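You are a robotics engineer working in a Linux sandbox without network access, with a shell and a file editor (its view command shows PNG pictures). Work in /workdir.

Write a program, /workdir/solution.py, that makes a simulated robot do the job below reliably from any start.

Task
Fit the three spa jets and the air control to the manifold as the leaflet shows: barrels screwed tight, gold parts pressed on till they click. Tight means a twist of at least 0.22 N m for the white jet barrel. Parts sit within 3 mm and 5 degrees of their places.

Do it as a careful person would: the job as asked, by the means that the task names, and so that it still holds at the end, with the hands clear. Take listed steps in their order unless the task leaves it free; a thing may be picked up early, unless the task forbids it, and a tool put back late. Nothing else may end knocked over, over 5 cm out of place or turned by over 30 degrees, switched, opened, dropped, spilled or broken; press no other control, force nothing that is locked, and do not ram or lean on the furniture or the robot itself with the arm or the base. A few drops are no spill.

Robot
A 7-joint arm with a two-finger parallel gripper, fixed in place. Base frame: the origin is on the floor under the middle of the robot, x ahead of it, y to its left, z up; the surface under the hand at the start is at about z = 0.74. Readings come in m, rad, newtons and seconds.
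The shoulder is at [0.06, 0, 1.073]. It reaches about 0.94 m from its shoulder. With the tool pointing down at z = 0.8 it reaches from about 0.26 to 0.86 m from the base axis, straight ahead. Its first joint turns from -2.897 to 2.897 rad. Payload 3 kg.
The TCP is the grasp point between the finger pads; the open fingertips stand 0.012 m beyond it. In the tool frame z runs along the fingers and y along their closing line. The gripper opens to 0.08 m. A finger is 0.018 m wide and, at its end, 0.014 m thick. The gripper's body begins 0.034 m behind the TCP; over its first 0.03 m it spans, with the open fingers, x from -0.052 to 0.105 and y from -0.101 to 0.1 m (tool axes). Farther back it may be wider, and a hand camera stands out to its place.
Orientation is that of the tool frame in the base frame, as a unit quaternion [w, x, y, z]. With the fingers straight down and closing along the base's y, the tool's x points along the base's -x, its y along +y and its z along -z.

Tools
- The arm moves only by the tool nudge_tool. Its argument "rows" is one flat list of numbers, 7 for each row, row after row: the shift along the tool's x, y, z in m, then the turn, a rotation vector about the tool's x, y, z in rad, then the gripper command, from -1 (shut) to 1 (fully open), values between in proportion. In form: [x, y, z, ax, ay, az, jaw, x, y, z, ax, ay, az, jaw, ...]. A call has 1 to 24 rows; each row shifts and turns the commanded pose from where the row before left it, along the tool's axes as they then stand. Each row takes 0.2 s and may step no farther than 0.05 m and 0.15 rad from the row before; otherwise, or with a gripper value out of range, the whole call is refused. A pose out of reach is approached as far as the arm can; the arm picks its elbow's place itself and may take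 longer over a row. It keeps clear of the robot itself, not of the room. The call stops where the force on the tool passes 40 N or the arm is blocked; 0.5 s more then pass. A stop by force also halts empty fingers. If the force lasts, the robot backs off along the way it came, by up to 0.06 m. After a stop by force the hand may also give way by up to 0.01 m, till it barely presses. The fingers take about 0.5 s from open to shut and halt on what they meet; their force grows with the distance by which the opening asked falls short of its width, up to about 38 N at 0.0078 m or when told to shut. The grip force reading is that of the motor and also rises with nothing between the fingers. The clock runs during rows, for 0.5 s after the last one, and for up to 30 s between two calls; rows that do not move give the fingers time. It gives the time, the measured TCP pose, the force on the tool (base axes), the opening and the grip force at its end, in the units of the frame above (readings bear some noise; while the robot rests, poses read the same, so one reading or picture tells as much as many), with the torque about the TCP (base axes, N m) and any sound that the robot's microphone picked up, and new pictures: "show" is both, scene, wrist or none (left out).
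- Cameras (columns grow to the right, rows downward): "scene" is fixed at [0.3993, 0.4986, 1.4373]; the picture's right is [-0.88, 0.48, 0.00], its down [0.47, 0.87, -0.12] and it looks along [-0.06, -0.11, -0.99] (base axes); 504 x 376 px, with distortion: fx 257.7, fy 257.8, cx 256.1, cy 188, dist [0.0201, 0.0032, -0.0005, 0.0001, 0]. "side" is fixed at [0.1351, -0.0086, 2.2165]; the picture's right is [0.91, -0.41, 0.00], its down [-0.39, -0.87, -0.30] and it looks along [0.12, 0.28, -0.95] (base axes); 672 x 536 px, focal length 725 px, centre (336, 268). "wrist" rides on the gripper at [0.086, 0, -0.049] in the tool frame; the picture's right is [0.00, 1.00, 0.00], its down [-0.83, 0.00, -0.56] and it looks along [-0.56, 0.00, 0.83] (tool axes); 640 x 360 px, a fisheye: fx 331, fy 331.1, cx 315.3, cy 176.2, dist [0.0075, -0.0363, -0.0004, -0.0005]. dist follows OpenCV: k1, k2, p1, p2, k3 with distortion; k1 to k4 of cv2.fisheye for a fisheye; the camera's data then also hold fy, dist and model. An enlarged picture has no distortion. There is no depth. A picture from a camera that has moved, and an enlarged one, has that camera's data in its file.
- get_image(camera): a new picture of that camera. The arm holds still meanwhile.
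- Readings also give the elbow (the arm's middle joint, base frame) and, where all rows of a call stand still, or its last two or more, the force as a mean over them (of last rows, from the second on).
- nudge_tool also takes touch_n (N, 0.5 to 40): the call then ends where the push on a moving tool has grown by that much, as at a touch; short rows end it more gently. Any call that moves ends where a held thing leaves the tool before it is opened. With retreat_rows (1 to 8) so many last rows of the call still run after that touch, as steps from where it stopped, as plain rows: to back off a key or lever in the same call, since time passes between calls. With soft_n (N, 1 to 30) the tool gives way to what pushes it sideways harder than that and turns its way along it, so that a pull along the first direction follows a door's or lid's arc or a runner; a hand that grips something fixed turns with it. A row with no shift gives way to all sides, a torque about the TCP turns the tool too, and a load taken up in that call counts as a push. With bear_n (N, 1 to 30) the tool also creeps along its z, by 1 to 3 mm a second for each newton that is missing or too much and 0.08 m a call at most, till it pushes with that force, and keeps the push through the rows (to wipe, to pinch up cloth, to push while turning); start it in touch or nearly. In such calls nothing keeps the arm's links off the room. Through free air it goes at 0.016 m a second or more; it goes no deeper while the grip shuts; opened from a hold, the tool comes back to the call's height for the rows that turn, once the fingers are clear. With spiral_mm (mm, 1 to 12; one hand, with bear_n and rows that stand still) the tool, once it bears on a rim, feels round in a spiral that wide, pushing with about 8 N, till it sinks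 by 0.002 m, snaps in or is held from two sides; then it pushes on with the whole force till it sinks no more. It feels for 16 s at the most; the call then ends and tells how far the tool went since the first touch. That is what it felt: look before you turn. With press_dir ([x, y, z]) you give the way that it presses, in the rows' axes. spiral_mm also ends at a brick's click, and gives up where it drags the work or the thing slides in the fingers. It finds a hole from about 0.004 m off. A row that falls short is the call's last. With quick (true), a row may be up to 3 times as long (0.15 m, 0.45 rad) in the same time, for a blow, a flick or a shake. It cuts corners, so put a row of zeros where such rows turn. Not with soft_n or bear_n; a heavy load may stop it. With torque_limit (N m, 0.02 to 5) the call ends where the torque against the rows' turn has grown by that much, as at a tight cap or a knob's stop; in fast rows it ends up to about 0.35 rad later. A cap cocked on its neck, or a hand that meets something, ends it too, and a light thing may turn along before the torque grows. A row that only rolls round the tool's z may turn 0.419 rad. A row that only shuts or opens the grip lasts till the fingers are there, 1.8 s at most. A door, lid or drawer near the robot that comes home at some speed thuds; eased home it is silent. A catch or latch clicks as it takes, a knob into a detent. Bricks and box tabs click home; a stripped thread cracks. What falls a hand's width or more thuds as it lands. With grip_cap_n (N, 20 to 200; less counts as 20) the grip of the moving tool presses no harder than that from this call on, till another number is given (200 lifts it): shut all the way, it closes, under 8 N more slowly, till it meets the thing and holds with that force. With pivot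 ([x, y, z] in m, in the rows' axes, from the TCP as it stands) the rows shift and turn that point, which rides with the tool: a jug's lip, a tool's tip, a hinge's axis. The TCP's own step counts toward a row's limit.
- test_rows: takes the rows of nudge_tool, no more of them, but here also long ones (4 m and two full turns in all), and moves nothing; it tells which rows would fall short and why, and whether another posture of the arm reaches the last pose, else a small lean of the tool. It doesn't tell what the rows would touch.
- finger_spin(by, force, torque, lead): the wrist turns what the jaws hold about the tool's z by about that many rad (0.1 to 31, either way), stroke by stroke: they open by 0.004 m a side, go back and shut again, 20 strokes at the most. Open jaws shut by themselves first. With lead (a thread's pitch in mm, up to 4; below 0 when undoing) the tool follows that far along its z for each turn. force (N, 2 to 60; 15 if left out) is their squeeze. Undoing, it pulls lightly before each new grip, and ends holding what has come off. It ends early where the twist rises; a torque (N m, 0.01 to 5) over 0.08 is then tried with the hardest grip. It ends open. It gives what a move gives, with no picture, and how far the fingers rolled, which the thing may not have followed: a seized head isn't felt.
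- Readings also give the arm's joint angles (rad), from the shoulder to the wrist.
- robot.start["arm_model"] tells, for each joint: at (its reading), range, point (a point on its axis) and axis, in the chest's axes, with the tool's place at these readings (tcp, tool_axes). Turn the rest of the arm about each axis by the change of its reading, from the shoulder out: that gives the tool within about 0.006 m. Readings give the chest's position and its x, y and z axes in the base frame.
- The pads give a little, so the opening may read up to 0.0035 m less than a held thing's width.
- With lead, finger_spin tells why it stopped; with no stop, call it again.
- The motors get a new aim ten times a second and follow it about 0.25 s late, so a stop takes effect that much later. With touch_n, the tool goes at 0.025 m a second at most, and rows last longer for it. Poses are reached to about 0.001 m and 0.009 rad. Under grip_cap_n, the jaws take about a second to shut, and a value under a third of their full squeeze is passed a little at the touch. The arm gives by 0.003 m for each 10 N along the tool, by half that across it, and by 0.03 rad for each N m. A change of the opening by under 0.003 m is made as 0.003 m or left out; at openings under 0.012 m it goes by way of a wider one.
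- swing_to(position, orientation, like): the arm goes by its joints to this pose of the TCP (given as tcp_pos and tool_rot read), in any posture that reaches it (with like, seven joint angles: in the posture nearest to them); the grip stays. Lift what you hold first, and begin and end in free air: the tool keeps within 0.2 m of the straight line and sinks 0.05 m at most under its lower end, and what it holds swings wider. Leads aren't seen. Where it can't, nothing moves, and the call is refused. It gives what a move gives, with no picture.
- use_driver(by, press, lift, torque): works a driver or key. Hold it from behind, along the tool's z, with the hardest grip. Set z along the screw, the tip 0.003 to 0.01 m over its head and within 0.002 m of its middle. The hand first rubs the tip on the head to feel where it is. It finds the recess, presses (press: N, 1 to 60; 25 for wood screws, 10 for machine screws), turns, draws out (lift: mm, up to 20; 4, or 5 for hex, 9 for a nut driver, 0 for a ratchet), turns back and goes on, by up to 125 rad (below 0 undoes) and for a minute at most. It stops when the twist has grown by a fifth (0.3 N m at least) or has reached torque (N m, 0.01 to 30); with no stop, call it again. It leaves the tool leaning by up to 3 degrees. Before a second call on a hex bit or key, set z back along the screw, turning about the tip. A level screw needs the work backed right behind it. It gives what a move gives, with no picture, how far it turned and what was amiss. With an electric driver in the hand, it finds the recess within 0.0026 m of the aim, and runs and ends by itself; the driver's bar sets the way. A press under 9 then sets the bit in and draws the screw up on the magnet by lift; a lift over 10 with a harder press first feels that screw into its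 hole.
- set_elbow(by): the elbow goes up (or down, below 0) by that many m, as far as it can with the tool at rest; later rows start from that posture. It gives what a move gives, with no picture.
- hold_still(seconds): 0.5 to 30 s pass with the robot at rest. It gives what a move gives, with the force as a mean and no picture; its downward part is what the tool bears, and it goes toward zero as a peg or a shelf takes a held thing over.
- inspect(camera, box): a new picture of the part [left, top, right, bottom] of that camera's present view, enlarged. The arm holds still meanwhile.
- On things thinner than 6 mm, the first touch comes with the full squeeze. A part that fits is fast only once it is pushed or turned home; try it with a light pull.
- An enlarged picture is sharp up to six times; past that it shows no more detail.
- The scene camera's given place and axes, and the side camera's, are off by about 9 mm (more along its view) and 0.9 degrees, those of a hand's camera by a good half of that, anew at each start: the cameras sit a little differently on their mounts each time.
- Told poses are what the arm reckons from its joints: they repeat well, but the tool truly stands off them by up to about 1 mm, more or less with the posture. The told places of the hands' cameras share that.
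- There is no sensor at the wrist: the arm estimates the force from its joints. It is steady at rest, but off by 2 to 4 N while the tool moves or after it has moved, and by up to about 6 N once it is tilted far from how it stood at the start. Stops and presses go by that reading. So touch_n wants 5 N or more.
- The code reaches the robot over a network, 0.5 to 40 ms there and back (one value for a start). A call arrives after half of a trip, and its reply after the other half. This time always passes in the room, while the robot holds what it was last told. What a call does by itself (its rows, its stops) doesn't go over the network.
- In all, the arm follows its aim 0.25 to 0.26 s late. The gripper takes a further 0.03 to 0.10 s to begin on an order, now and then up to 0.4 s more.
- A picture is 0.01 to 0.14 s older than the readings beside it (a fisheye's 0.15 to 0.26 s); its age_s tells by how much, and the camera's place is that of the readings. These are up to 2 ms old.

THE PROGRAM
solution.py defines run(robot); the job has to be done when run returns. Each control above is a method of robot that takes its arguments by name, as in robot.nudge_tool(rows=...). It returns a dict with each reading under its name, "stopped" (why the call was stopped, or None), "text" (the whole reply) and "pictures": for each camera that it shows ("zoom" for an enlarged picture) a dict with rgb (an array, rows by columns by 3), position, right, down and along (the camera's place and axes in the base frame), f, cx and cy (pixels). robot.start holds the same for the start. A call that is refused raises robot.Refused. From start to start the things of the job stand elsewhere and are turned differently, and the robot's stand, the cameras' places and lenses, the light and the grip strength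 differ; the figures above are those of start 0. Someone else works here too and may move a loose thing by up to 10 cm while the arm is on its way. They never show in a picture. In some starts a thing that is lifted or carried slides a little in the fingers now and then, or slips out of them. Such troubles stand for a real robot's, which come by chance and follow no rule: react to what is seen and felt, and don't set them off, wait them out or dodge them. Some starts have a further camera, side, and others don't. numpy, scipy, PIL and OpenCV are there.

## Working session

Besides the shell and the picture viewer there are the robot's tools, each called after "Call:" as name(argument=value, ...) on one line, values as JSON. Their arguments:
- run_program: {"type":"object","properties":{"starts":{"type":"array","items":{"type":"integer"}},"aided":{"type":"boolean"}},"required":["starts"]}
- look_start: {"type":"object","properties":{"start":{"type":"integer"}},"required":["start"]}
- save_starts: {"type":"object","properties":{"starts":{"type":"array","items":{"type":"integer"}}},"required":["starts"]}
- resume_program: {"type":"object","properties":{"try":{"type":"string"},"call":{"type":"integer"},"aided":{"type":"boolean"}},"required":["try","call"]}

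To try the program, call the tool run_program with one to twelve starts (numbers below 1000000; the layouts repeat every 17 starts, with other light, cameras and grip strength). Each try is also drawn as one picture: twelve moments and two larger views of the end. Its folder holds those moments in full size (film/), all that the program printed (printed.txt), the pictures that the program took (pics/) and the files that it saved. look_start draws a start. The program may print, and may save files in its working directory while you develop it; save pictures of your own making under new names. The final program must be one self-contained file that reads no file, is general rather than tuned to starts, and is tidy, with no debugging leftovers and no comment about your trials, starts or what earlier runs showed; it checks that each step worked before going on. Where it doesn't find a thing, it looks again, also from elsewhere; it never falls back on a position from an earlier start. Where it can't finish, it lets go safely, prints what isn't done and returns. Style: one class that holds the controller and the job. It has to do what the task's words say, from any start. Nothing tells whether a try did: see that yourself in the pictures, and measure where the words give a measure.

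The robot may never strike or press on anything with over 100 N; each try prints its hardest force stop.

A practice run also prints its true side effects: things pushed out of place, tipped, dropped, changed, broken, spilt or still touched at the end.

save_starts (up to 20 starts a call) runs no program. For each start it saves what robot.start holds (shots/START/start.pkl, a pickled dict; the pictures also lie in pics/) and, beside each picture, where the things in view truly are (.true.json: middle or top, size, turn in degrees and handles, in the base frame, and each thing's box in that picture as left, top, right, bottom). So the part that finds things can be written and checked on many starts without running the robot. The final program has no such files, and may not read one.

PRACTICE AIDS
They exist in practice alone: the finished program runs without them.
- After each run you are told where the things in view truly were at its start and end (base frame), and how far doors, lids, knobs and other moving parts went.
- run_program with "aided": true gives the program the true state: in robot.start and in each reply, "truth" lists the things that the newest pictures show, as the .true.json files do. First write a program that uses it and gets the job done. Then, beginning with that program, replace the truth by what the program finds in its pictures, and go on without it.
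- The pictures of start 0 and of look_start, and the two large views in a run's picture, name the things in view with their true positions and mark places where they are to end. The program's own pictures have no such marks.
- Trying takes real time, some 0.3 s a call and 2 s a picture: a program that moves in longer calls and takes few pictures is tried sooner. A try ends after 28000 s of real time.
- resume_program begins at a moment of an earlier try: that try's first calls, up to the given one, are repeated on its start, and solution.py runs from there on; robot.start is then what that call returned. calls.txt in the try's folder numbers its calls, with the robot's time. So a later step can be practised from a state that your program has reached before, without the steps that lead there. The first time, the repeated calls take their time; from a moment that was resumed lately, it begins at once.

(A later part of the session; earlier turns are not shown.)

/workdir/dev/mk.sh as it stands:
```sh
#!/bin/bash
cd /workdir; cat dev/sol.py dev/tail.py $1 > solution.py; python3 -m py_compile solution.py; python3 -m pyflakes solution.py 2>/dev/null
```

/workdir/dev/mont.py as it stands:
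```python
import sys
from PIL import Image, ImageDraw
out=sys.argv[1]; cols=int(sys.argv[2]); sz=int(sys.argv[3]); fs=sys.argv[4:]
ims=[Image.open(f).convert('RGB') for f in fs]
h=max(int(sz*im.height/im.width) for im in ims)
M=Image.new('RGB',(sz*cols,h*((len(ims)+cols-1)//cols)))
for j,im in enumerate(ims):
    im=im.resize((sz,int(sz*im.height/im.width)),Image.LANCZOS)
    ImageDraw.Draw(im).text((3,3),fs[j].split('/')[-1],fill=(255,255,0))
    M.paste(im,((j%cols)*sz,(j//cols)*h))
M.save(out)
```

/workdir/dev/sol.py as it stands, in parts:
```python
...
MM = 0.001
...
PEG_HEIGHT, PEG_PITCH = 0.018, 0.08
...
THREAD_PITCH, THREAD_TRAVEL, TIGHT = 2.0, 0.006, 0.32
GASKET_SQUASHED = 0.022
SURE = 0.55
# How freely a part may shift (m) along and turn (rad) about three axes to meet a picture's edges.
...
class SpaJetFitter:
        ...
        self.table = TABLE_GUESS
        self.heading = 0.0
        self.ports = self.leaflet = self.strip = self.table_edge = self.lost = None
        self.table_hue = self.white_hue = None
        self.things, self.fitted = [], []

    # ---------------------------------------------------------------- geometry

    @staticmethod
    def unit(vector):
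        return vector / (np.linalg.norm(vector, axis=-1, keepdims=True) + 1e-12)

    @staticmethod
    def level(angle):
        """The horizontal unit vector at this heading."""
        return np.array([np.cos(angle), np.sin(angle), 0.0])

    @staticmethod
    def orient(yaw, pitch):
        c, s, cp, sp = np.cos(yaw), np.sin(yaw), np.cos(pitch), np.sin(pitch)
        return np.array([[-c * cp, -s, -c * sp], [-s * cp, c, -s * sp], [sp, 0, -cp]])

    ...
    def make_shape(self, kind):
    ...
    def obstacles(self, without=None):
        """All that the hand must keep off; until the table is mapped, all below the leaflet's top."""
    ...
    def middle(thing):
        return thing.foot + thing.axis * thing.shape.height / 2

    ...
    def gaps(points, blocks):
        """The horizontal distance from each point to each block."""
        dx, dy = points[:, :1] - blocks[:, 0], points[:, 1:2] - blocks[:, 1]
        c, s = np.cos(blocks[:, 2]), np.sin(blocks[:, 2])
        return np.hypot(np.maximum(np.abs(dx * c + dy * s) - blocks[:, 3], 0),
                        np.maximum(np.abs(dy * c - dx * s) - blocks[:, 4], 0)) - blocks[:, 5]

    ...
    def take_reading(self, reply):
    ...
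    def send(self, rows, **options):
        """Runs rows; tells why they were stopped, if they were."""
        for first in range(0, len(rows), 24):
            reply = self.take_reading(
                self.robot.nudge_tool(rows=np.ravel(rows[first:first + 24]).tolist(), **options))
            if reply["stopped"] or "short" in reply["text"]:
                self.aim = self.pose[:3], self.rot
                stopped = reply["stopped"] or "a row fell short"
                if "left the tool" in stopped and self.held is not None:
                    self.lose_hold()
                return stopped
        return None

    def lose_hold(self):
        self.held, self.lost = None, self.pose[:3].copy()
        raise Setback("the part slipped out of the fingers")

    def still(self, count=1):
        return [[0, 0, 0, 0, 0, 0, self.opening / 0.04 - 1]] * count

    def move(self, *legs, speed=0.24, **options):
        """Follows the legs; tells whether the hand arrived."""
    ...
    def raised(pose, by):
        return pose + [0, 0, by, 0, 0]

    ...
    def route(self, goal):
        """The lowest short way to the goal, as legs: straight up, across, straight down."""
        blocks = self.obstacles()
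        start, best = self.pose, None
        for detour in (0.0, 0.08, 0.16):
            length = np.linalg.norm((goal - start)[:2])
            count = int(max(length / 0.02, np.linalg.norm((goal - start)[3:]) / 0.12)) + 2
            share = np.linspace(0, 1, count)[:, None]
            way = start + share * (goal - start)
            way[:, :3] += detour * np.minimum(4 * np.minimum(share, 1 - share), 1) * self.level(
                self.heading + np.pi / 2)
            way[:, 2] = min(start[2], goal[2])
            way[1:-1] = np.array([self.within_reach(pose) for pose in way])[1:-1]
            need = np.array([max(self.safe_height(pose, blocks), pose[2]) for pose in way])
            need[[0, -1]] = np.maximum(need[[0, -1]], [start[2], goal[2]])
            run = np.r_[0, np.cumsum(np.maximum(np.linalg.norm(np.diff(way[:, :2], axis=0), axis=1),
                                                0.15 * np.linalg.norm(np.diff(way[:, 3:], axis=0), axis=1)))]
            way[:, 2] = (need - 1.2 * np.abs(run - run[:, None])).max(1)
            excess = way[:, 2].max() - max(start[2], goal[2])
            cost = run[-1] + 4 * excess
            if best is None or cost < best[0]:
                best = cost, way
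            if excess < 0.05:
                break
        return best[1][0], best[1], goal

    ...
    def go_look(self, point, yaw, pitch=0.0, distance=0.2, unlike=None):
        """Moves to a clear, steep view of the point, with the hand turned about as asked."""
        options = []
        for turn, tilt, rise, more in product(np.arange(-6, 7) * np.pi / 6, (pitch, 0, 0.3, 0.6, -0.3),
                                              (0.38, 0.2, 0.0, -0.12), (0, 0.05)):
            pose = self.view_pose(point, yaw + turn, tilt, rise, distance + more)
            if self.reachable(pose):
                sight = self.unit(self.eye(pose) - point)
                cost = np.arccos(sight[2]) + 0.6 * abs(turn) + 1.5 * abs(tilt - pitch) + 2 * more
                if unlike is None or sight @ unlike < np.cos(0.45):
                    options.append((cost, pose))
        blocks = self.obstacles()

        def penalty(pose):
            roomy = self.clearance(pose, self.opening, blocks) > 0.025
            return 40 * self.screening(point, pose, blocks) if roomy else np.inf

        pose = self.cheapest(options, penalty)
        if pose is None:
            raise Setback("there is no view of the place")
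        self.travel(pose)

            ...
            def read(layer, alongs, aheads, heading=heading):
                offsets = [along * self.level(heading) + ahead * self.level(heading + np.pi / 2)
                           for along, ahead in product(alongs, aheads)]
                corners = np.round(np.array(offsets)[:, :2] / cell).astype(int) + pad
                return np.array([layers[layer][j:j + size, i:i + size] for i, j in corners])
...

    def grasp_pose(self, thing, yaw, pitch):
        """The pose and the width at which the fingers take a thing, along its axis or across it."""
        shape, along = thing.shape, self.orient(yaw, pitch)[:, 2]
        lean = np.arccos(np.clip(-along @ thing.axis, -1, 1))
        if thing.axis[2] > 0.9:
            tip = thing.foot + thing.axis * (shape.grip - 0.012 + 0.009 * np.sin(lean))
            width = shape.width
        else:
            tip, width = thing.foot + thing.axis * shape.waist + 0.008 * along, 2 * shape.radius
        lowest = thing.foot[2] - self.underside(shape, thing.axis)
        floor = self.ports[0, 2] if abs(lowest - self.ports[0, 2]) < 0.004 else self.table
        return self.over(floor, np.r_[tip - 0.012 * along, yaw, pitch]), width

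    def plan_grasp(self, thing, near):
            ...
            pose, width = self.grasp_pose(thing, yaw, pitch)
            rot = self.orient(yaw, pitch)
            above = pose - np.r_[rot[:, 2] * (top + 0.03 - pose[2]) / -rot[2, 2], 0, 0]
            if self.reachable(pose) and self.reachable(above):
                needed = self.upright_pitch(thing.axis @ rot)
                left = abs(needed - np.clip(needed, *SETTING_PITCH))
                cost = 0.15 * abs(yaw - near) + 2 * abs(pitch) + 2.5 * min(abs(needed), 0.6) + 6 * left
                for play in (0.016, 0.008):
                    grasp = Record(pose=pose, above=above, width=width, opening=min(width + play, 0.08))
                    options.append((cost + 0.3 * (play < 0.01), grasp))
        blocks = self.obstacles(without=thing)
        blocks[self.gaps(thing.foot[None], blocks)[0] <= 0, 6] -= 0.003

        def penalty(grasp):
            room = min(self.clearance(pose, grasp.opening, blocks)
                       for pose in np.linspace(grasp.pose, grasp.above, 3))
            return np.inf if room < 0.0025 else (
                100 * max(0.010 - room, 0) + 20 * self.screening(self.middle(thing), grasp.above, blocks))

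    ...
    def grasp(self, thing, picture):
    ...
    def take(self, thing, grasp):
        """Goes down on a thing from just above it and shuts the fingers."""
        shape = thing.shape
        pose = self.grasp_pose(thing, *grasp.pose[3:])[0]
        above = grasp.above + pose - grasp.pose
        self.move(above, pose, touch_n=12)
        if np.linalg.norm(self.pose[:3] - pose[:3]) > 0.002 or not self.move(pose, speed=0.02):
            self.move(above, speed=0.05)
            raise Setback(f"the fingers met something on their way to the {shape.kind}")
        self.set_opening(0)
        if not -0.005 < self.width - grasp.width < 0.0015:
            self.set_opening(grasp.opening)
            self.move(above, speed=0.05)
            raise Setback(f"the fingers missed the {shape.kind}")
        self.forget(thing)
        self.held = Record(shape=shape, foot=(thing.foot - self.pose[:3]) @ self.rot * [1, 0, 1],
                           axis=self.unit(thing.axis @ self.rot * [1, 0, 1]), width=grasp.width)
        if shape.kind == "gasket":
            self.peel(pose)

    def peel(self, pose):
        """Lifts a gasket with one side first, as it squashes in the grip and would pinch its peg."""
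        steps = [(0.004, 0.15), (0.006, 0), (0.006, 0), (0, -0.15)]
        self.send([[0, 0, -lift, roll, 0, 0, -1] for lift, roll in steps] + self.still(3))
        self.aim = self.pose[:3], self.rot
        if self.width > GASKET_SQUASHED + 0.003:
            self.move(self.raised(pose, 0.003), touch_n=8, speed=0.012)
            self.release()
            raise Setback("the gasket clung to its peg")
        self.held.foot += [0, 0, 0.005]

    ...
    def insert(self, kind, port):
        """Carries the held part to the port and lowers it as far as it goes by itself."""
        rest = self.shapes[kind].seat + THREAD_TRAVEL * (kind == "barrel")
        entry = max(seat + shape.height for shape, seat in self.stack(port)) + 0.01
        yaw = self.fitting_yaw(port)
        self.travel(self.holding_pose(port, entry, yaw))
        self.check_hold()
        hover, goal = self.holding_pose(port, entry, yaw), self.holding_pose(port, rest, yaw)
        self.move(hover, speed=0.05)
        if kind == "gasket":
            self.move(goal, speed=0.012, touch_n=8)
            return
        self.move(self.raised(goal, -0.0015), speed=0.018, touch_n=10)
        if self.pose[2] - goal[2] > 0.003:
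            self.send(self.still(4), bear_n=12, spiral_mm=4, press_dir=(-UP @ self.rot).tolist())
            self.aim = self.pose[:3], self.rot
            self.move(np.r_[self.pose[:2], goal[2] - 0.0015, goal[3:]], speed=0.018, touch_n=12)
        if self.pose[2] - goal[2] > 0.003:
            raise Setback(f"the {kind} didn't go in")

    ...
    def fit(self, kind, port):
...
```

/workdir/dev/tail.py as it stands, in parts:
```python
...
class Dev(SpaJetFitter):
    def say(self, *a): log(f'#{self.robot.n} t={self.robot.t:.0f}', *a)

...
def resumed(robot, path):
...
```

```bash
cd /workdir; for s in 1 2 3 5; do echo "=== $s"; grep -n "" runs/023_start$s/log.txt | cut -c1-230 | head -48; done
```

```text
=== 1
1:#21 t=37 survey ports [[543.2079898253758, 227.70109203245178, 802.2445356271662], [485.037308608183, 285.0774960366408, 802.2445356271662], [427.41015874956776, 343.39234190090315, 802.2445356271662], [368.9288083848233, 401.55
2:#21 t=37 ===== gasket 1
3:#26 t=58 up gasket s=0.51 d [-1.2  0.2  0. ] ax [ 0. -0.] true-off [ 1.  -0.4 -0.2] tilt 0
4:#26 t=58 take gasket [264.  514.9 759.6] s=0.76 yaw 2.70 pitch 0.00 room 3
5:#30 t=65 held [0.  0.  8.4] w=20.7
6:#32 t=69 hand gasket s=0.51 d [-0.2  0.5  0.3] ax [ 1.  -1.2] true-off [ 3.3 -2.1  1.1] tilt 6
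7:#34 t=72 inserted true-off [ 3.  -3.1 24.8] tilt 6 [ 0.3 -0.2 24.6] F [0.6, -0.7, 0.0]
8:#38 t=75 port gasket s=0.49 d [0.2 0.1 3.5] ax [ 1.1 -2.3] true-off [ 1.8 -2.2 10.2] tilt 41
9:#38 t=75 ===== gasket 2
10:#42 t=82 up gasket s=0.50 d [-1.4  0.4  0. ] ax [ 0. -0.] true-off [ 0.4 -0.  -0.2] tilt 0
11:#42 t=82 take gasket [330.5 567.5 759.5] s=0.78 yaw 2.70 pitch 0.00 room 3
12:#46 t=88 held [0.  0.  7.5] w=20.7
13:#48 t=92 hand gasket s=0.56 d [ 3.3  1.  -0.7] ax [ 5.  -0.4] true-off [-1.7  3.6 -1.9] tilt 6
14:#50 t=94 inserted true-off [ 0.6  0.6 24.8] tilt 6 [ 0.8 -0.1 25.8] F [1.2, 0.8, -1.7]
15:#54 t=98 port gasket s=0.39 d [-0.4  0.9  3.5] ax [ 0.  -2.3] true-off [ 0.  -1.3  9.3] tilt 30
16:#54 t=98 ===== gasket 3
17:#58 t=104 up gasket s=0.63 d [-0.8  0.6  0. ] ax [ 0. -0.] true-off [-0.1 -0.4 -0.2] tilt 0
18:#58 t=104 take gasket [203.7 471.9 759.2] s=0.80 yaw 2.53 pitch 0.00 room 3
19:#62 t=111 held [-0.3  0.   8.3] w=20.3
20:#64 t=114 hand gasket s=0.53 d [ 0.4  0.8 -0.6] ax [ 0.6 -0.6] true-off [-0.2  1.8 -0.9] tilt 7
21:#66 t=116 inserted true-off [-0.9  0.4 23.8] tilt 7 [-0.1 -0.6 24.1] F [-0.6, -0.8, 0.0]
22:#70 t=120 port gasket s=0.41 d [-6.3 -4.8 -0.6] ax [ 2.3 -0.5] true-off [ 5.3  4.2 14.4] tilt 28
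23:#70 t=120 ===== nozzle 1
24:#74 t=127 up nozzle s=0.98 d [0.7 1.  0. ] ax [0. 0.] true-off [-0.3 -0.8 -0.6] tilt 0
25:#74 t=127 take nozzle [374.5 273.  741.3] s=0.93 yaw 0.79 pitch 0.00 room 20
26:#77 t=132 held [ 0.  -0.  29.5] w=13.7
27:#79 t=136 hand nozzle s=0.88 d [ 0.1  0.2 -0.3] ax [-0.1 -0.9] true-off [ 0.   0.7 -1.3] tilt 1
28:   #81 nudge_tool {'touch_n': 10} ['stopped in row 7: the force on the tool changed by as much as was asked; the commanded pose now lies on the ro'] F [-1.0, -0.2, -0.3]
29:#81 t=140 inserted true-off [-0.  -0.1  0.2] tilt 0 [0.3 0.  0.5] F [-1.0, -0.2, -0.3]
30:#85 t=144 port nozzle s=0.99 d [ 0.5 -0.1  0.9] ax [0.  0.1] true-off [-0.5  0.  -1.7] tilt 0
31:#85 t=144 ===== nozzle 2
32:#89 t=151 up nozzle s=0.98 d [-1.1  0.4  0. ] ax [-0.  0.] true-off [ 0.8 -0.6 -0.6] tilt 0
33:#89 t=151 take nozzle [ 83.6 524.1 740.9] s=0.91 yaw 2.36 pitch 0.00 room 60
34:#92 t=155 held [ 0.2  0.  29.6] w=13.7
35:#94 t=160 hand nozzle s=0.87 d [ 0.1  0.  -0.5] ax [0. 0.] true-off [ 0.2  0.2 -1.4] tilt 0
36:#96 t=163 inserted true-off [-0.4 -0.4  0.2] tilt 0 [-0.2 -0.2  0.4] F [-0.2, -2.8, 1.8]
37:#100 t=167 port nozzle s=0.95 d [-0.1 -0.1  0.8] ax [-0.   0.1] true-off [-0.3  0.7 -1.6] tilt 0
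38:#100 t=167 ===== nozzle 3
39:#104 t=174 up nozzle s=0.97 d [-0.9  0.5  0. ] ax [-0.  0.] true-off [ 0.2 -0.7 -0.6] tilt 0
40:#104 t=174 take nozzle [150.5 653.9 741.2] s=0.92 yaw 2.36 pitch 0.00 room 60
41:#107 t=178 held [-0.1 -0.  29.4] w=13.3
42:#109 t=182 hand nozzle s=0.87 d [ 0.  -0.1  0.1] ax [-0.1  0.1] true-off [-0.2  0.6 -0.7] tilt 0
43:#111 t=186 inserted true-off [ 0.1  0.4 -0.8] tilt 0 [-0.1 -0.1  1. ] F [0.2, -2.3, 4.7]
44:#115 t=190 port nozzle s=0.95 d [-0.3 -0.   0.6] ax [0.3 0.3] true-off [ 0.4  0.5 -1.5] tilt 0
45:#115 t=190 ===== barrel 1
46:#119 t=198 up barrel s=0.60 d [0.7 1.2 0. ] ax [-0. -0.] true-off [-0.4 -1.1 -0.1] tilt 0
47:#119 t=198 take barrel [316.4 350.  741.3] s=0.81 yaw 0.78 pitch -0.12 room 9
48:#122 t=204 held [ 2.2 -0.  29. ] w=44.5
=== 2
1:#21 t=38 survey ports [[507.7958556179536, 262.96624121951345, 802.7187156569853], [449.89689580236643, 320.7444247023011, 802.7187156569853], [391.82904988766836, 379.0298185449181, 802.7187156569853], [333.79193355223487, 437.
2:#21 t=38 ===== gasket 1
3:#25 t=57 up gasket s=0.72 d [-0.4  0.7  0. ] ax [ 0. -0.] true-off [ 0.1 -0.1 -0.7] tilt 0
4:#25 t=57 take gasket [274.9 543.6 759.4] s=0.78 yaw 1.66 pitch 0.00 room 3
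5:#29 t=64 held [-0.1  0.   7.8] w=20.7
6:#31 t=68 hand gasket s=0.84 d [ 1.3 -0.1  0.5] ax [ 5.6 -0.7] true-off [-0.6  0.5 -1.9] tilt 6
7:#33 t=70 inserted true-off [ 0.1 -0.7 23.3] tilt 6 [-0.  -0.4 25. ] F [0.0, 0.7, -0.1]
8:#37 t=74 port gasket s=0.41 d [0.4 0.4 5.1] ax [ 1.3 -1.3] true-off [-1.3 -1.2  8.1] tilt 28
9:#37 t=74 ===== gasket 2
10:#41 t=81 up gasket s=0.68 d [-0.7  0.4  0. ] ax [ 0. -0.] true-off [ 0.1 -0.4 -0.7] tilt 0
11:#41 t=81 take gasket [221.6 488.3 759.6] s=0.81 yaw 3.06 pitch 0.00 room 3
12:   #45 nudge_tool {} ['stopped in row 4: the held thing left the tool; the commanded pose is now the measured one'] F [0.1, 0.4, -0.2]
13:#45 t=88 SETBACK the part slipped out of the fingers
14:#45 t=88 ===== gasket 2
15:   #48 nudge_tool {} ['heard: thud'] F [-0.4, 0.3, -0.2]
16:#49 t=94 up gasket s=0.68 d [-0.7  0.7  0. ] ax [ 0. -0.] true-off [ 0.7 -0.3 -0.7] tilt 0
17:#49 t=94 take gasket [335.9 601.1 759.5] s=0.77 yaw 2.71 pitch 0.00 room 3
18:   #53 nudge_tool {} ['stopped in row 4: the held thing left the tool; the commanded pose is now the measured one'] F [0.2, 1.4, 0.5]
19:#53 t=100 SETBACK the part slipped out of the fingers
20:#53 t=100 ===== gasket 2
21:#61 t=125 SETBACK the gasket is no longer where it was
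22:#61 t=125 END
=== 3
1:#21 t=36 survey ports [[507.7501034002706, 404.62887735734597, 802.1400137000753], [449.60611195584414, 462.77644365604493, 802.1400137000753], [391.79632009487995, 520.8490035684949, 802.1400137000753], [333.69744919940445, 578
2:#21 t=36 ===== gasket 1
3:#26 t=56 up gasket s=0.55 d [-1.2  0.6  0. ] ax [ 0. -0.] true-off [ 0.7 -0.5 -0.1] tilt 0
4:#26 t=56 take gasket [312.  719.8 759.4] s=0.81 yaw 2.35 pitch 0.00 room 3
5:#30 t=62 held [0.5 0.  8.3] w=20.8
6:   #31 nudge_tool {} ['stopped in row 12: the held thing left the tool; the commanded pose is now the measured one'] F [-0.4, 0.4, 0.3]
7:#31 t=65 SETBACK the part slipped out of the fingers
8:#31 t=65 ===== gasket 1
9:#35 t=71 up gasket s=0.69 d [-0.9  0.3  0. ] ax [ 0. -0.] true-off [ 1.  -0.6 -0.1] tilt 0
10:#35 t=71 take gasket [235.6 702.1 759. ] s=0.81 yaw 2.36 pitch 0.00 room 3
11:#39 t=78 held [-0.1  0.   7.7] w=20.8
12:#41 t=82 hand gasket s=0.80 d [-2.2  0.2 -0.9] ax [-1.6 -0.7] true-off [-1.2  0.8 -1.7] tilt 2
13:#43 t=84 inserted true-off [-2.6  2.2 24.9] tilt 2 [-0.2  0.1 25.4] F [-0.7, -2.1, -1.0]
14:#47 t=88 port gasket s=0.43 d [-0.5  0.7 -3.5] ax [ 1.1 -2. ] true-off [-2.1  1.5 17.3] tilt 42
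15:#47 t=88 ===== gasket 2
16:#51 t=95 up gasket s=0.76 d [-0.8 -0.   0. ] ax [ 0. -0.] true-off [ 0.4 -0.5 -0.1] tilt 0
17:#51 t=95 take gasket [159.  684.1 758.8] s=0.82 yaw 2.36 pitch 0.00 room 3
18:#55 t=101 held [-0.4  0.   8.1] w=20.5
19:#57 t=105 hand gasket s=0.53 d [-2.3  0.8 -0.4] ax [ 1.9 -1.1] true-off [ 1.5 -0.7 -0.6] tilt 7
20:#59 t=107 inserted true-off [-0.8 -0.8 24.9] tilt 7 [-0.4 -1.  24.4] F [-0.3, 0.2, -2.1]
21:#63 t=111 port gasket s=0.48 d [-0.2  0.5  1.1] ax [ 1.2 -1.6] true-off [-0.6 -2.3 12.8] tilt 30
22:#63 t=111 ===== gasket 3
23:#67 t=118 SETBACK the gasket is no longer where it was
24:#67 t=118 ===== gasket 3
25:#71 t=127 SETBACK the gasket is no longer where it was
26:#71 t=127 ===== gasket 3
27:#75 t=136 SETBACK the gasket is no longer where it was
28:#75 t=136 END
=== 5
1:#21 t=36 survey ports [[542.5370583624835, 297.99428544631223, 801.7790842565257], [484.3651242266375, 356.1192430244217, 801.7790842565257], [426.76619819389333, 413.9266120493614, 801.7790842565257], [368.6538750625252, 471.84
2:#21 t=36 ===== gasket 1
3:#26 t=55 up gasket s=0.59 d [-1.   0.3  0. ] ax [ 0. -0.] true-off [ 1.2 -0.   0.2] tilt 0
4:#26 t=55 take gasket [304.6 582.8 758.8] s=0.76 yaw 2.88 pitch 0.00 room 3
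5:#30 t=62 held [-0.   0.   8.2] w=19.5
6:#32 t=66 hand gasket s=0.60 d [-2.1 -0.9 -6.8] ax [ 1.4 -0.3] true-off [-7.6  6.6 -4.5] tilt 6
7:#34 t=68 inserted true-off [-8.4  8.9 27.2] tilt 5 [-0.3  0.3 25.3] F [0.1, 1.0, 0.8]
8:#38 t=72 port gasket s=0.43 d [-0.4  0.6 17.2] ax [-0.7  0.2] true-off [-5.9  6.3 -2.9] tilt 38
9:#38 t=72 ===== gasket 2
10:#42 t=78 up gasket s=0.67 d [-1.   0.4  0. ] ax [ 0. -0.] true-off [0.9 0.7 0.2] tilt 0
11:#42 t=78 take gasket [249.8 533.2 758.6] s=0.73 yaw 3.05 pitch 0.00 room 3
12:#46 t=85 held [-0.2  0.   8.5] w=20.2
13:#48 t=88 hand gasket s=0.65 d [0.9 0.4 0.8] ax [-0.7 -0.7] true-off [ 1.2  0.7 -0.7] tilt 5
14:#50 t=91 inserted true-off [ 1.2  0.1 23.2] tilt 5 [ 0.3  0.4 24.8] F [-0.4, -0.4, -0.8]
15:#54 t=94 port gasket s=0.51 d [-1.4  1.4  7.4] ax [3.  0.1] true-off [ 2.7 -1.4  6.8] tilt 22
16:#54 t=94 ===== gasket 3
17:#58 t=101 up gasket s=0.65 d [-0.8  0.5  0. ] ax [ 0. -0.] true-off [0.5 0.3 0.2] tilt 0
18:#58 t=101 take gasket [194.7 476.9 758.7] s=0.78 yaw 1.84 pitch 0.00 room 3
19:#62 t=108 held [0.2 0.  7.8] w=20.2
20:#64 t=110 hand gasket s=0.74 d [ 2.8  0.4 -1.3] ax [-0.2 -0.9] true-off [ 1.8 -0.3  0.1] tilt 5
21:#66 t=113 inserted true-off [ 4.3 -3.8 26.2] tilt 5 [ 0.4 -1.1 24.7] F [-0.4, 0.8, -0.4]
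22:#70 t=116 port gasket s=0.53 d [ 0.1 -0.1  2.8] ax [-0.4  0.8] true-off [ 3.3 -2.7 11.5] tilt 42
23:#70 t=116 ===== nozzle 1
24:#74 t=123 up nozzle s=0.97 d [0.8 1.  0. ] ax [0. 0.] true-off [-0.5 -0.  -0.2] tilt 0
25:#74 t=123 take nozzle [361.9 332.3 740.7] s=0.91 yaw 0.96 pitch 0.00 room 19
26:#77 t=128 held [-0.   0.  29.1] w=13.3
27:#79 t=132 hand nozzle s=0.85 d [0.2 0.1 0. ] ax [-0.3 -0.1] true-off [ 0.2  0.3 -0.2] tilt 0
28:   #81 nudge_tool {'touch_n': 10} ['stopped in row 4: the force on the tool changed by as much as was asked; the commanded pose now lies on the ro'] F [-1.9, -0.2, 3.3]
29:   #82 nudge_tool {'bear_n': 12, 'spiral_mm': 4, 'press_dir': [0.0010843231282922313, -0.002612778608025192, 0.9999959988076448]} ['the tool went since the first touch: [-0.0022, 0.0021, -0.006]', 'stopped in row 4: it sank and
30:   #83 nudge_tool {'touch_n': 12} ['stopped in row 3: the force on the tool changed by as much as was asked; the commanded pose now lies on the ro'] F [-0.8, -0.5, -0.5]
31:#83 t=151 inserted true-off [-0.4  1.9 10.6] tilt 4 [-1.1  2.1 10. ] F [-0.8, -0.5, -0.5]
32:#83 t=151 SETBACK the nozzle didn't go in
33:#83 t=151 END
```

View /workdir/start0/pics/000_scene.png

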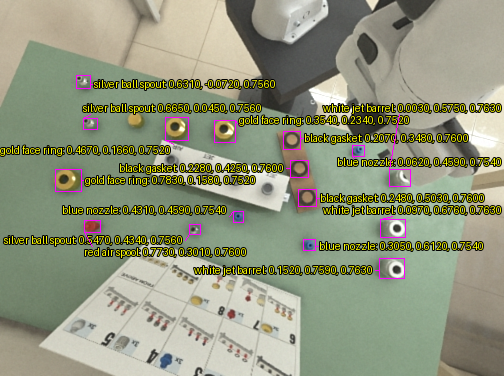

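```bash
cd /workdir; cp dev/sol.py dev/sol_v1.py; python3 - <<'E'
import re
s=open('dev/sol.py').read()
def rep(a,b):
    global s
    assert s.count(a)==1,(s.count(a),a)
    s=s.replace(a,b)
rep("GASKET_SQUASHED = 0.022\n","""# A gasket's width when squashed; its wall's width between flat pads, and that grip's way off its middle.
GASKET_SQUASHED, WALL_WIDTH, WALL_OFFSET = 0.022, 0.0104, 0.0178
""")
rep('''    def grasp_pose(self, thing, yaw, pitch):
        """The pose and the width at which the fingers take a thing, along its axis or across it."""
        shape, along = thing.shape, self.orient(yaw, pitch)[:, 2]
        lean = np.arccos(np.clip(-along @ thing.axis, -1, 1))
        if thing.axis[2] > 0.9:
''','''    def grasp_pose(self, thing, yaw, pitch, by_wall):
        """The pose and the width at which the fingers take a thing: by its wall, along its axis or across."""
        shape, (_, across, along) = thing.shape, self.orient(yaw, pitch).T
        lean = np.arccos(np.clip(-along @ thing.axis, -1, 1))
        if by_wall:
            tip, width = thing.foot - WALL_OFFSET * across, WALL_WIDTH
        elif thing.axis[2] > 0.9:
''')
rep('''        options = []
        for yaw, pitch in product(yaws, pitches):
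            pose, width = self.grasp_pose(thing, yaw, pitch)
''','''        ways = list(product(yaws, pitches, [False]))
        if thing.shape.kind == "gasket" and tilt < 0.1 and not self.on_peg(thing):
            ways += product(yaws, [0.0], [True])
        options = []
        for yaw, pitch, by_wall in ways:
            pose, width = self.grasp_pose(thing, yaw, pitch, by_wall)
''')
rep('''                    grasp = Record(pose=pose, above=above, width=width, opening=min(width + play, 0.08))
                    options.append((cost + 0.3 * (play < 0.01), grasp))
''','''                    grasp = Record(pose=pose, above=above, width=width, by_wall=by_wall,
                                   opening=min(width + play, 0.021 if by_wall else 0.08))
                    options.append((cost + 0.3 * (play < 0.01) - 3 * by_wall, grasp))
''')
rep('''    @staticmethod
    def upright_pitch(axis):''','''    def on_peg(self, thing):
        return thing.shape.kind == "gasket" and abs(thing.foot[2] - self.table - PEG_HEIGHT) < 0.005

    @staticmethod
    def upright_pitch(axis):''')
rep("pose = self.grasp_pose(thing, *grasp.pose[3:])[0]","pose = self.grasp_pose(thing, *grasp.pose[3:], grasp.by_wall)[0]")
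rep('''        self.held = Record(shape=shape, foot=(thing.foot - self.pose[:3]) @ self.rot * [1, 0, 1],
                           axis=self.unit(thing.axis @ self.rot * [1, 0, 1]), width=grasp.width)
        if shape.kind == "gasket":
            self.peel(pose)
''','''        foot = (thing.foot - self.pose[:3]) @ self.rot * [1, 0, 1] + [0, WALL_OFFSET * grasp.by_wall, 0]
        self.held = Record(shape=shape, foot=foot, axis=self.unit(thing.axis @ self.rot * [1, 0, 1]),
                           width=grasp.width, squashed=squashed)
        if self.on_peg(thing):
            self.peel(pose)
''')
rep('''        if not -0.005 < self.width - grasp.width < 0.0015:
''','''        squashed = shape.kind == "gasket" and not grasp.by_wall
        if not (GASKET_SQUASHED if squashed else grasp.width) - 0.005 < self.width < grasp.width + 0.0015:
''')
rep('''                if "left the tool" in stopped and self.held is not None:
                    self.lose_hold()
''','''                if "left the tool" in stopped and self.held is not None:
                    self.take_reading(self.robot.hold_still(seconds=0.5))
                    if self.width < 0.004:
                        self.lose_hold()
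''')
rep('''        self.send([[0, 0, -lift, roll, 0, 0, -1] for lift, roll in steps] + self.still(3))
        self.aim = self.pose[:3], self.rot
''','''        self.send([[0, 0, -lift, roll, 0, 0, -1] for lift, roll in steps] + self.still(3))
        self.aim = self.pose[:3], self.rot
''')
rep('''        blocks = self.obstacles()
        blocks = blocks[self.gaps(self.ports[[port]], blocks)[0] > 0]
        for turn in''','''        if self.held.squashed:
            return None
        blocks = self.obstacles()
        blocks = blocks[self.gaps(self.ports[[port]], blocks)[0] > 0]
        for turn in''')
rep('''        if shape.kind == "gasket":
            shape = self.make_shape("gasket")''','''        if held.squashed:
            shape = self.make_shape("gasket")''')
rep('''            self.move(goal, speed=0.012, touch_n=8)
''','''            self.move(self.raised(goal, -MM), speed=0.012, touch_n=6)
''')
open('dev/sol.py','w').write(s)
E
cat > dev/x.py <<'E'
def run(robot):
    job = resumed(robot,'016_start0/state021.pkl')
    for p in (1,2,3):
        try: job.fit('gasket', p)
        except Setback as e: job.say('SB', e)
E
ls runs/016_start0/*.pkl; dev/mk.sh dev/x.py
```

```text
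runs/016_start0/state021.pkl
runs/016_start0/state030.pkl
runs/016_start0/state038.pkl
```

Call:
resume_program(try="016_start0", call=21, aided=true)

```text
start 0: the program ran to its end; ended at 138 s after 69 calls; force stops 0; side effects: none; picture: runs/024_start0/film.png
truly, at the start (base frame, m): black gasket middle [0.207, 0.348, 0.76], turned -15.0 degrees; blue nozzle middle [0.062, 0.459, 0.754], turned -35.0 degrees; silver ball spout middle [0.665, 0.045, 0.756], turned -129.0 degrees; black gasket middle [0.228, 0.425, 0.76], turned -15.0 degrees; blue nozzle middle [0.431, 0.459, 0.754], turned -23.0 degrees; silver ball spout middle [0.631, -0.072, 0.756], turned -118.0 degrees; black gasket middle [0.248, 0.503, 0.76], turned -15.0 degrees; blue nozzle middle [0.305, 0.612, 0.754], turned 34.0 degrees; silver ball spout middle [0.547, 0.434, 0.756], turned -144.0 degrees; red air spool middle [0.773, 0.301, 0.76], turned 47.0 degrees; white jet barrel middle [0.097, 0.676, 0.763], turned -88.0 degrees; gold face ring middle [0.354, 0.234, 0.752], turned 128.0 degrees; white jet barrel middle [0.003, 0.575, 0.763], turned -66.0 degrees; gold face ring middle [0.467, 0.166, 0.752], turned -51.0 degrees; white jet barrel middle [0.152, 0.759, 0.763], turned -80.0 degrees; gold face ring middle [0.783, 0.158, 0.752], turned 145.0 degrees
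truly, at the end (base frame, m): black gasket middle [0.206, 0.343, 0.762], turned -14.0 degrees; blue nozzle middle [0.062, 0.459, 0.754], turned -35.0 degrees; silver ball spout middle [0.665, 0.045, 0.756], turned -129.0 degrees; black gasket middle [0.392, 0.379, 0.804], turned -20.0 degrees; blue nozzle middle [0.431, 0.459, 0.754], turned -23.0 degrees; silver ball spout middle [0.631, -0.072, 0.756], turned -118.0 degrees; black gasket middle [0.335, 0.438, 0.804], turned -20.0 degrees; blue nozzle middle [0.305, 0.612, 0.754], turned 34.0 degrees; silver ball spout middle [0.547, 0.434, 0.756], turned -144.0 degrees; red air spool middle [0.773, 0.301, 0.76], turned 47.0 degrees; white jet barrel middle [0.097, 0.676, 0.763], turned -88.0 degrees; gold face ring middle [0.354, 0.234, 0.752], turned 128.0 degrees; white jet barrel middle [0.003, 0.575, 0.763], turned -66.0 degrees; gold face ring middle [0.467, 0.166, 0.752], turned -51.0 degrees; white jet barrel middle [0.152, 0.759, 0.763], turned -80.0 degrees; gold face ring middle [0.783, 0.158, 0.752], turned 145.0 degrees
```

```bash
cd /workdir; cut -c1-260 runs/024_start0/log.txt; ls runs/024_start0/; python3 dev/mont.py /tmp/m.png 5 320 runs/024_start0/d*.jpg
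```

```text
#21 t=0 ===== gasket 1
#25 t=46 up gasket s=0.63 d [0.1 0.6 0. ] ax [ 0. -0.] true-off [-0.4  0.2 -0.2] tilt 0
#25 t=46 take gasket [207.4 347.2 759.1] s=0.84 yaw 1.66 pitch 0.00 room 3
   #30 nudge_tool {'touch_n': 8} ['stopped in row 5: the force on the tool changed by as much as was asked; the commanded pose now lies on the ro'] F [-0.1, -1.4, 0.0]
#32 t=56 SETBACK the gasket clung to its peg
#32 t=56 SB the gasket clung to its peg
#32 t=56 ===== gasket 2
#36 t=62 up gasket s=0.52 d [0.5 0.9 0. ] ax [-0. -0.] true-off [-0.4 -0.3 -0.2] tilt 0
#36 t=62 take gasket [225.5 425.6 759.4] s=0.89 yaw 0.79 pitch 0.00 room 3
#40 t=69 held [-0.5  0.   8.2] w=20.7
#42 t=72 hand gasket s=0.95 d [ 0.3  0.  -2.6] ax [-0.8  1.2] true-off [-0.3 -0.3 -0.8] tilt 2
#50 t=84 up gasket s=0.53 d [-1.1  0.3  0. ] ax [0. 0.] true-off [ 0.8 -0.2 -0.2] tilt 0
#50 t=84 take gasket [122.4 557.8 741.7] s=0.90 yaw 2.36 pitch 0.00 room 42
#53 t=88 held [ 0.1 17.8 11.7] w=7.8
#55 t=92 hand gasket s=0.75 d [-0.5  0.9  0.1] ax [ 0.4 -0.4] true-off [ 0.4 -0.2 -0.7] tilt 1
#57 t=94 inserted true-off [-0.7  0.4 19.8] tilt 1 [ 0.3 -0.2 20.8] F [-0.9, -1.0, 2.3]
#61 t=98 port gasket s=0.85 d [0.7 0.4 0.9] ax [ 0.2 -0. ] true-off [-0.4  0.  -1.1] tilt 0
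#61 t=98 ===== gasket 3
#65 t=105 up gasket s=0.50 d [-0.3  0.5  0. ] ax [ 0. -0.] true-off [ 0.4 -0.4 -0.2] tilt 0
#65 t=105 take gasket [246.  499.6 759.4] s=0.72 yaw 2.01 pitch 0.00 room 3
#69 t=112 held [0.5 0.  7.9] w=20.2
#71 t=114 hand gasket s=0.92 d [-0.5  0.   3. ] ax [-0.3 -0.8] true-off [-0.6 -0.6 -1.4] tilt 2
#79 t=124 up gasket s=0.53 d [-1.5  0.1  0. ] ax [0. 0.] true-off [ 0.5  0.3 -0.2] tilt 0
#79 t=124 take gasket [150.9 589.2 742. ] s=0.91 yaw 2.36 pitch 0.00 room 51
#82 t=128 held [ 0.  17.8 11.9] w=8.0
#84 t=131 hand gasket s=0.72 d [-0.3  0.7  0.2] ax [ 0.4 -0.1] true-off [-0.1  0.9 -1.4] tilt 0
#86 t=134 inserted true-off [-0.9  0.5 19.8] tilt 0 [-0.1  0.5 20.8] F [0.4, -1.0, 0.9]
#90 t=138 port gasket s=0.83 d [0.9 0.7 1.1] ax [-0.2  0. ] true-off [ 0.2  0.8 -1.4] tilt 0
calls.txt
d025_up_gasket.jpg
d036_up_gasket.jpg
d042_hand_gasket.jpg
d050_up_gasket.jpg
d055_hand_gasket.jpg
d061_port_gasket.jpg
d065_up_gasket.jpg
d071_hand_gasket.jpg
d079_up_gasket.jpg
d084_hand_gasket.jpg
d090_port_gasket.jpg
film
film.png
log.txt
pics
printed.txt
solution.py
state021.pkl
state032.pkl
state061.pkl
```

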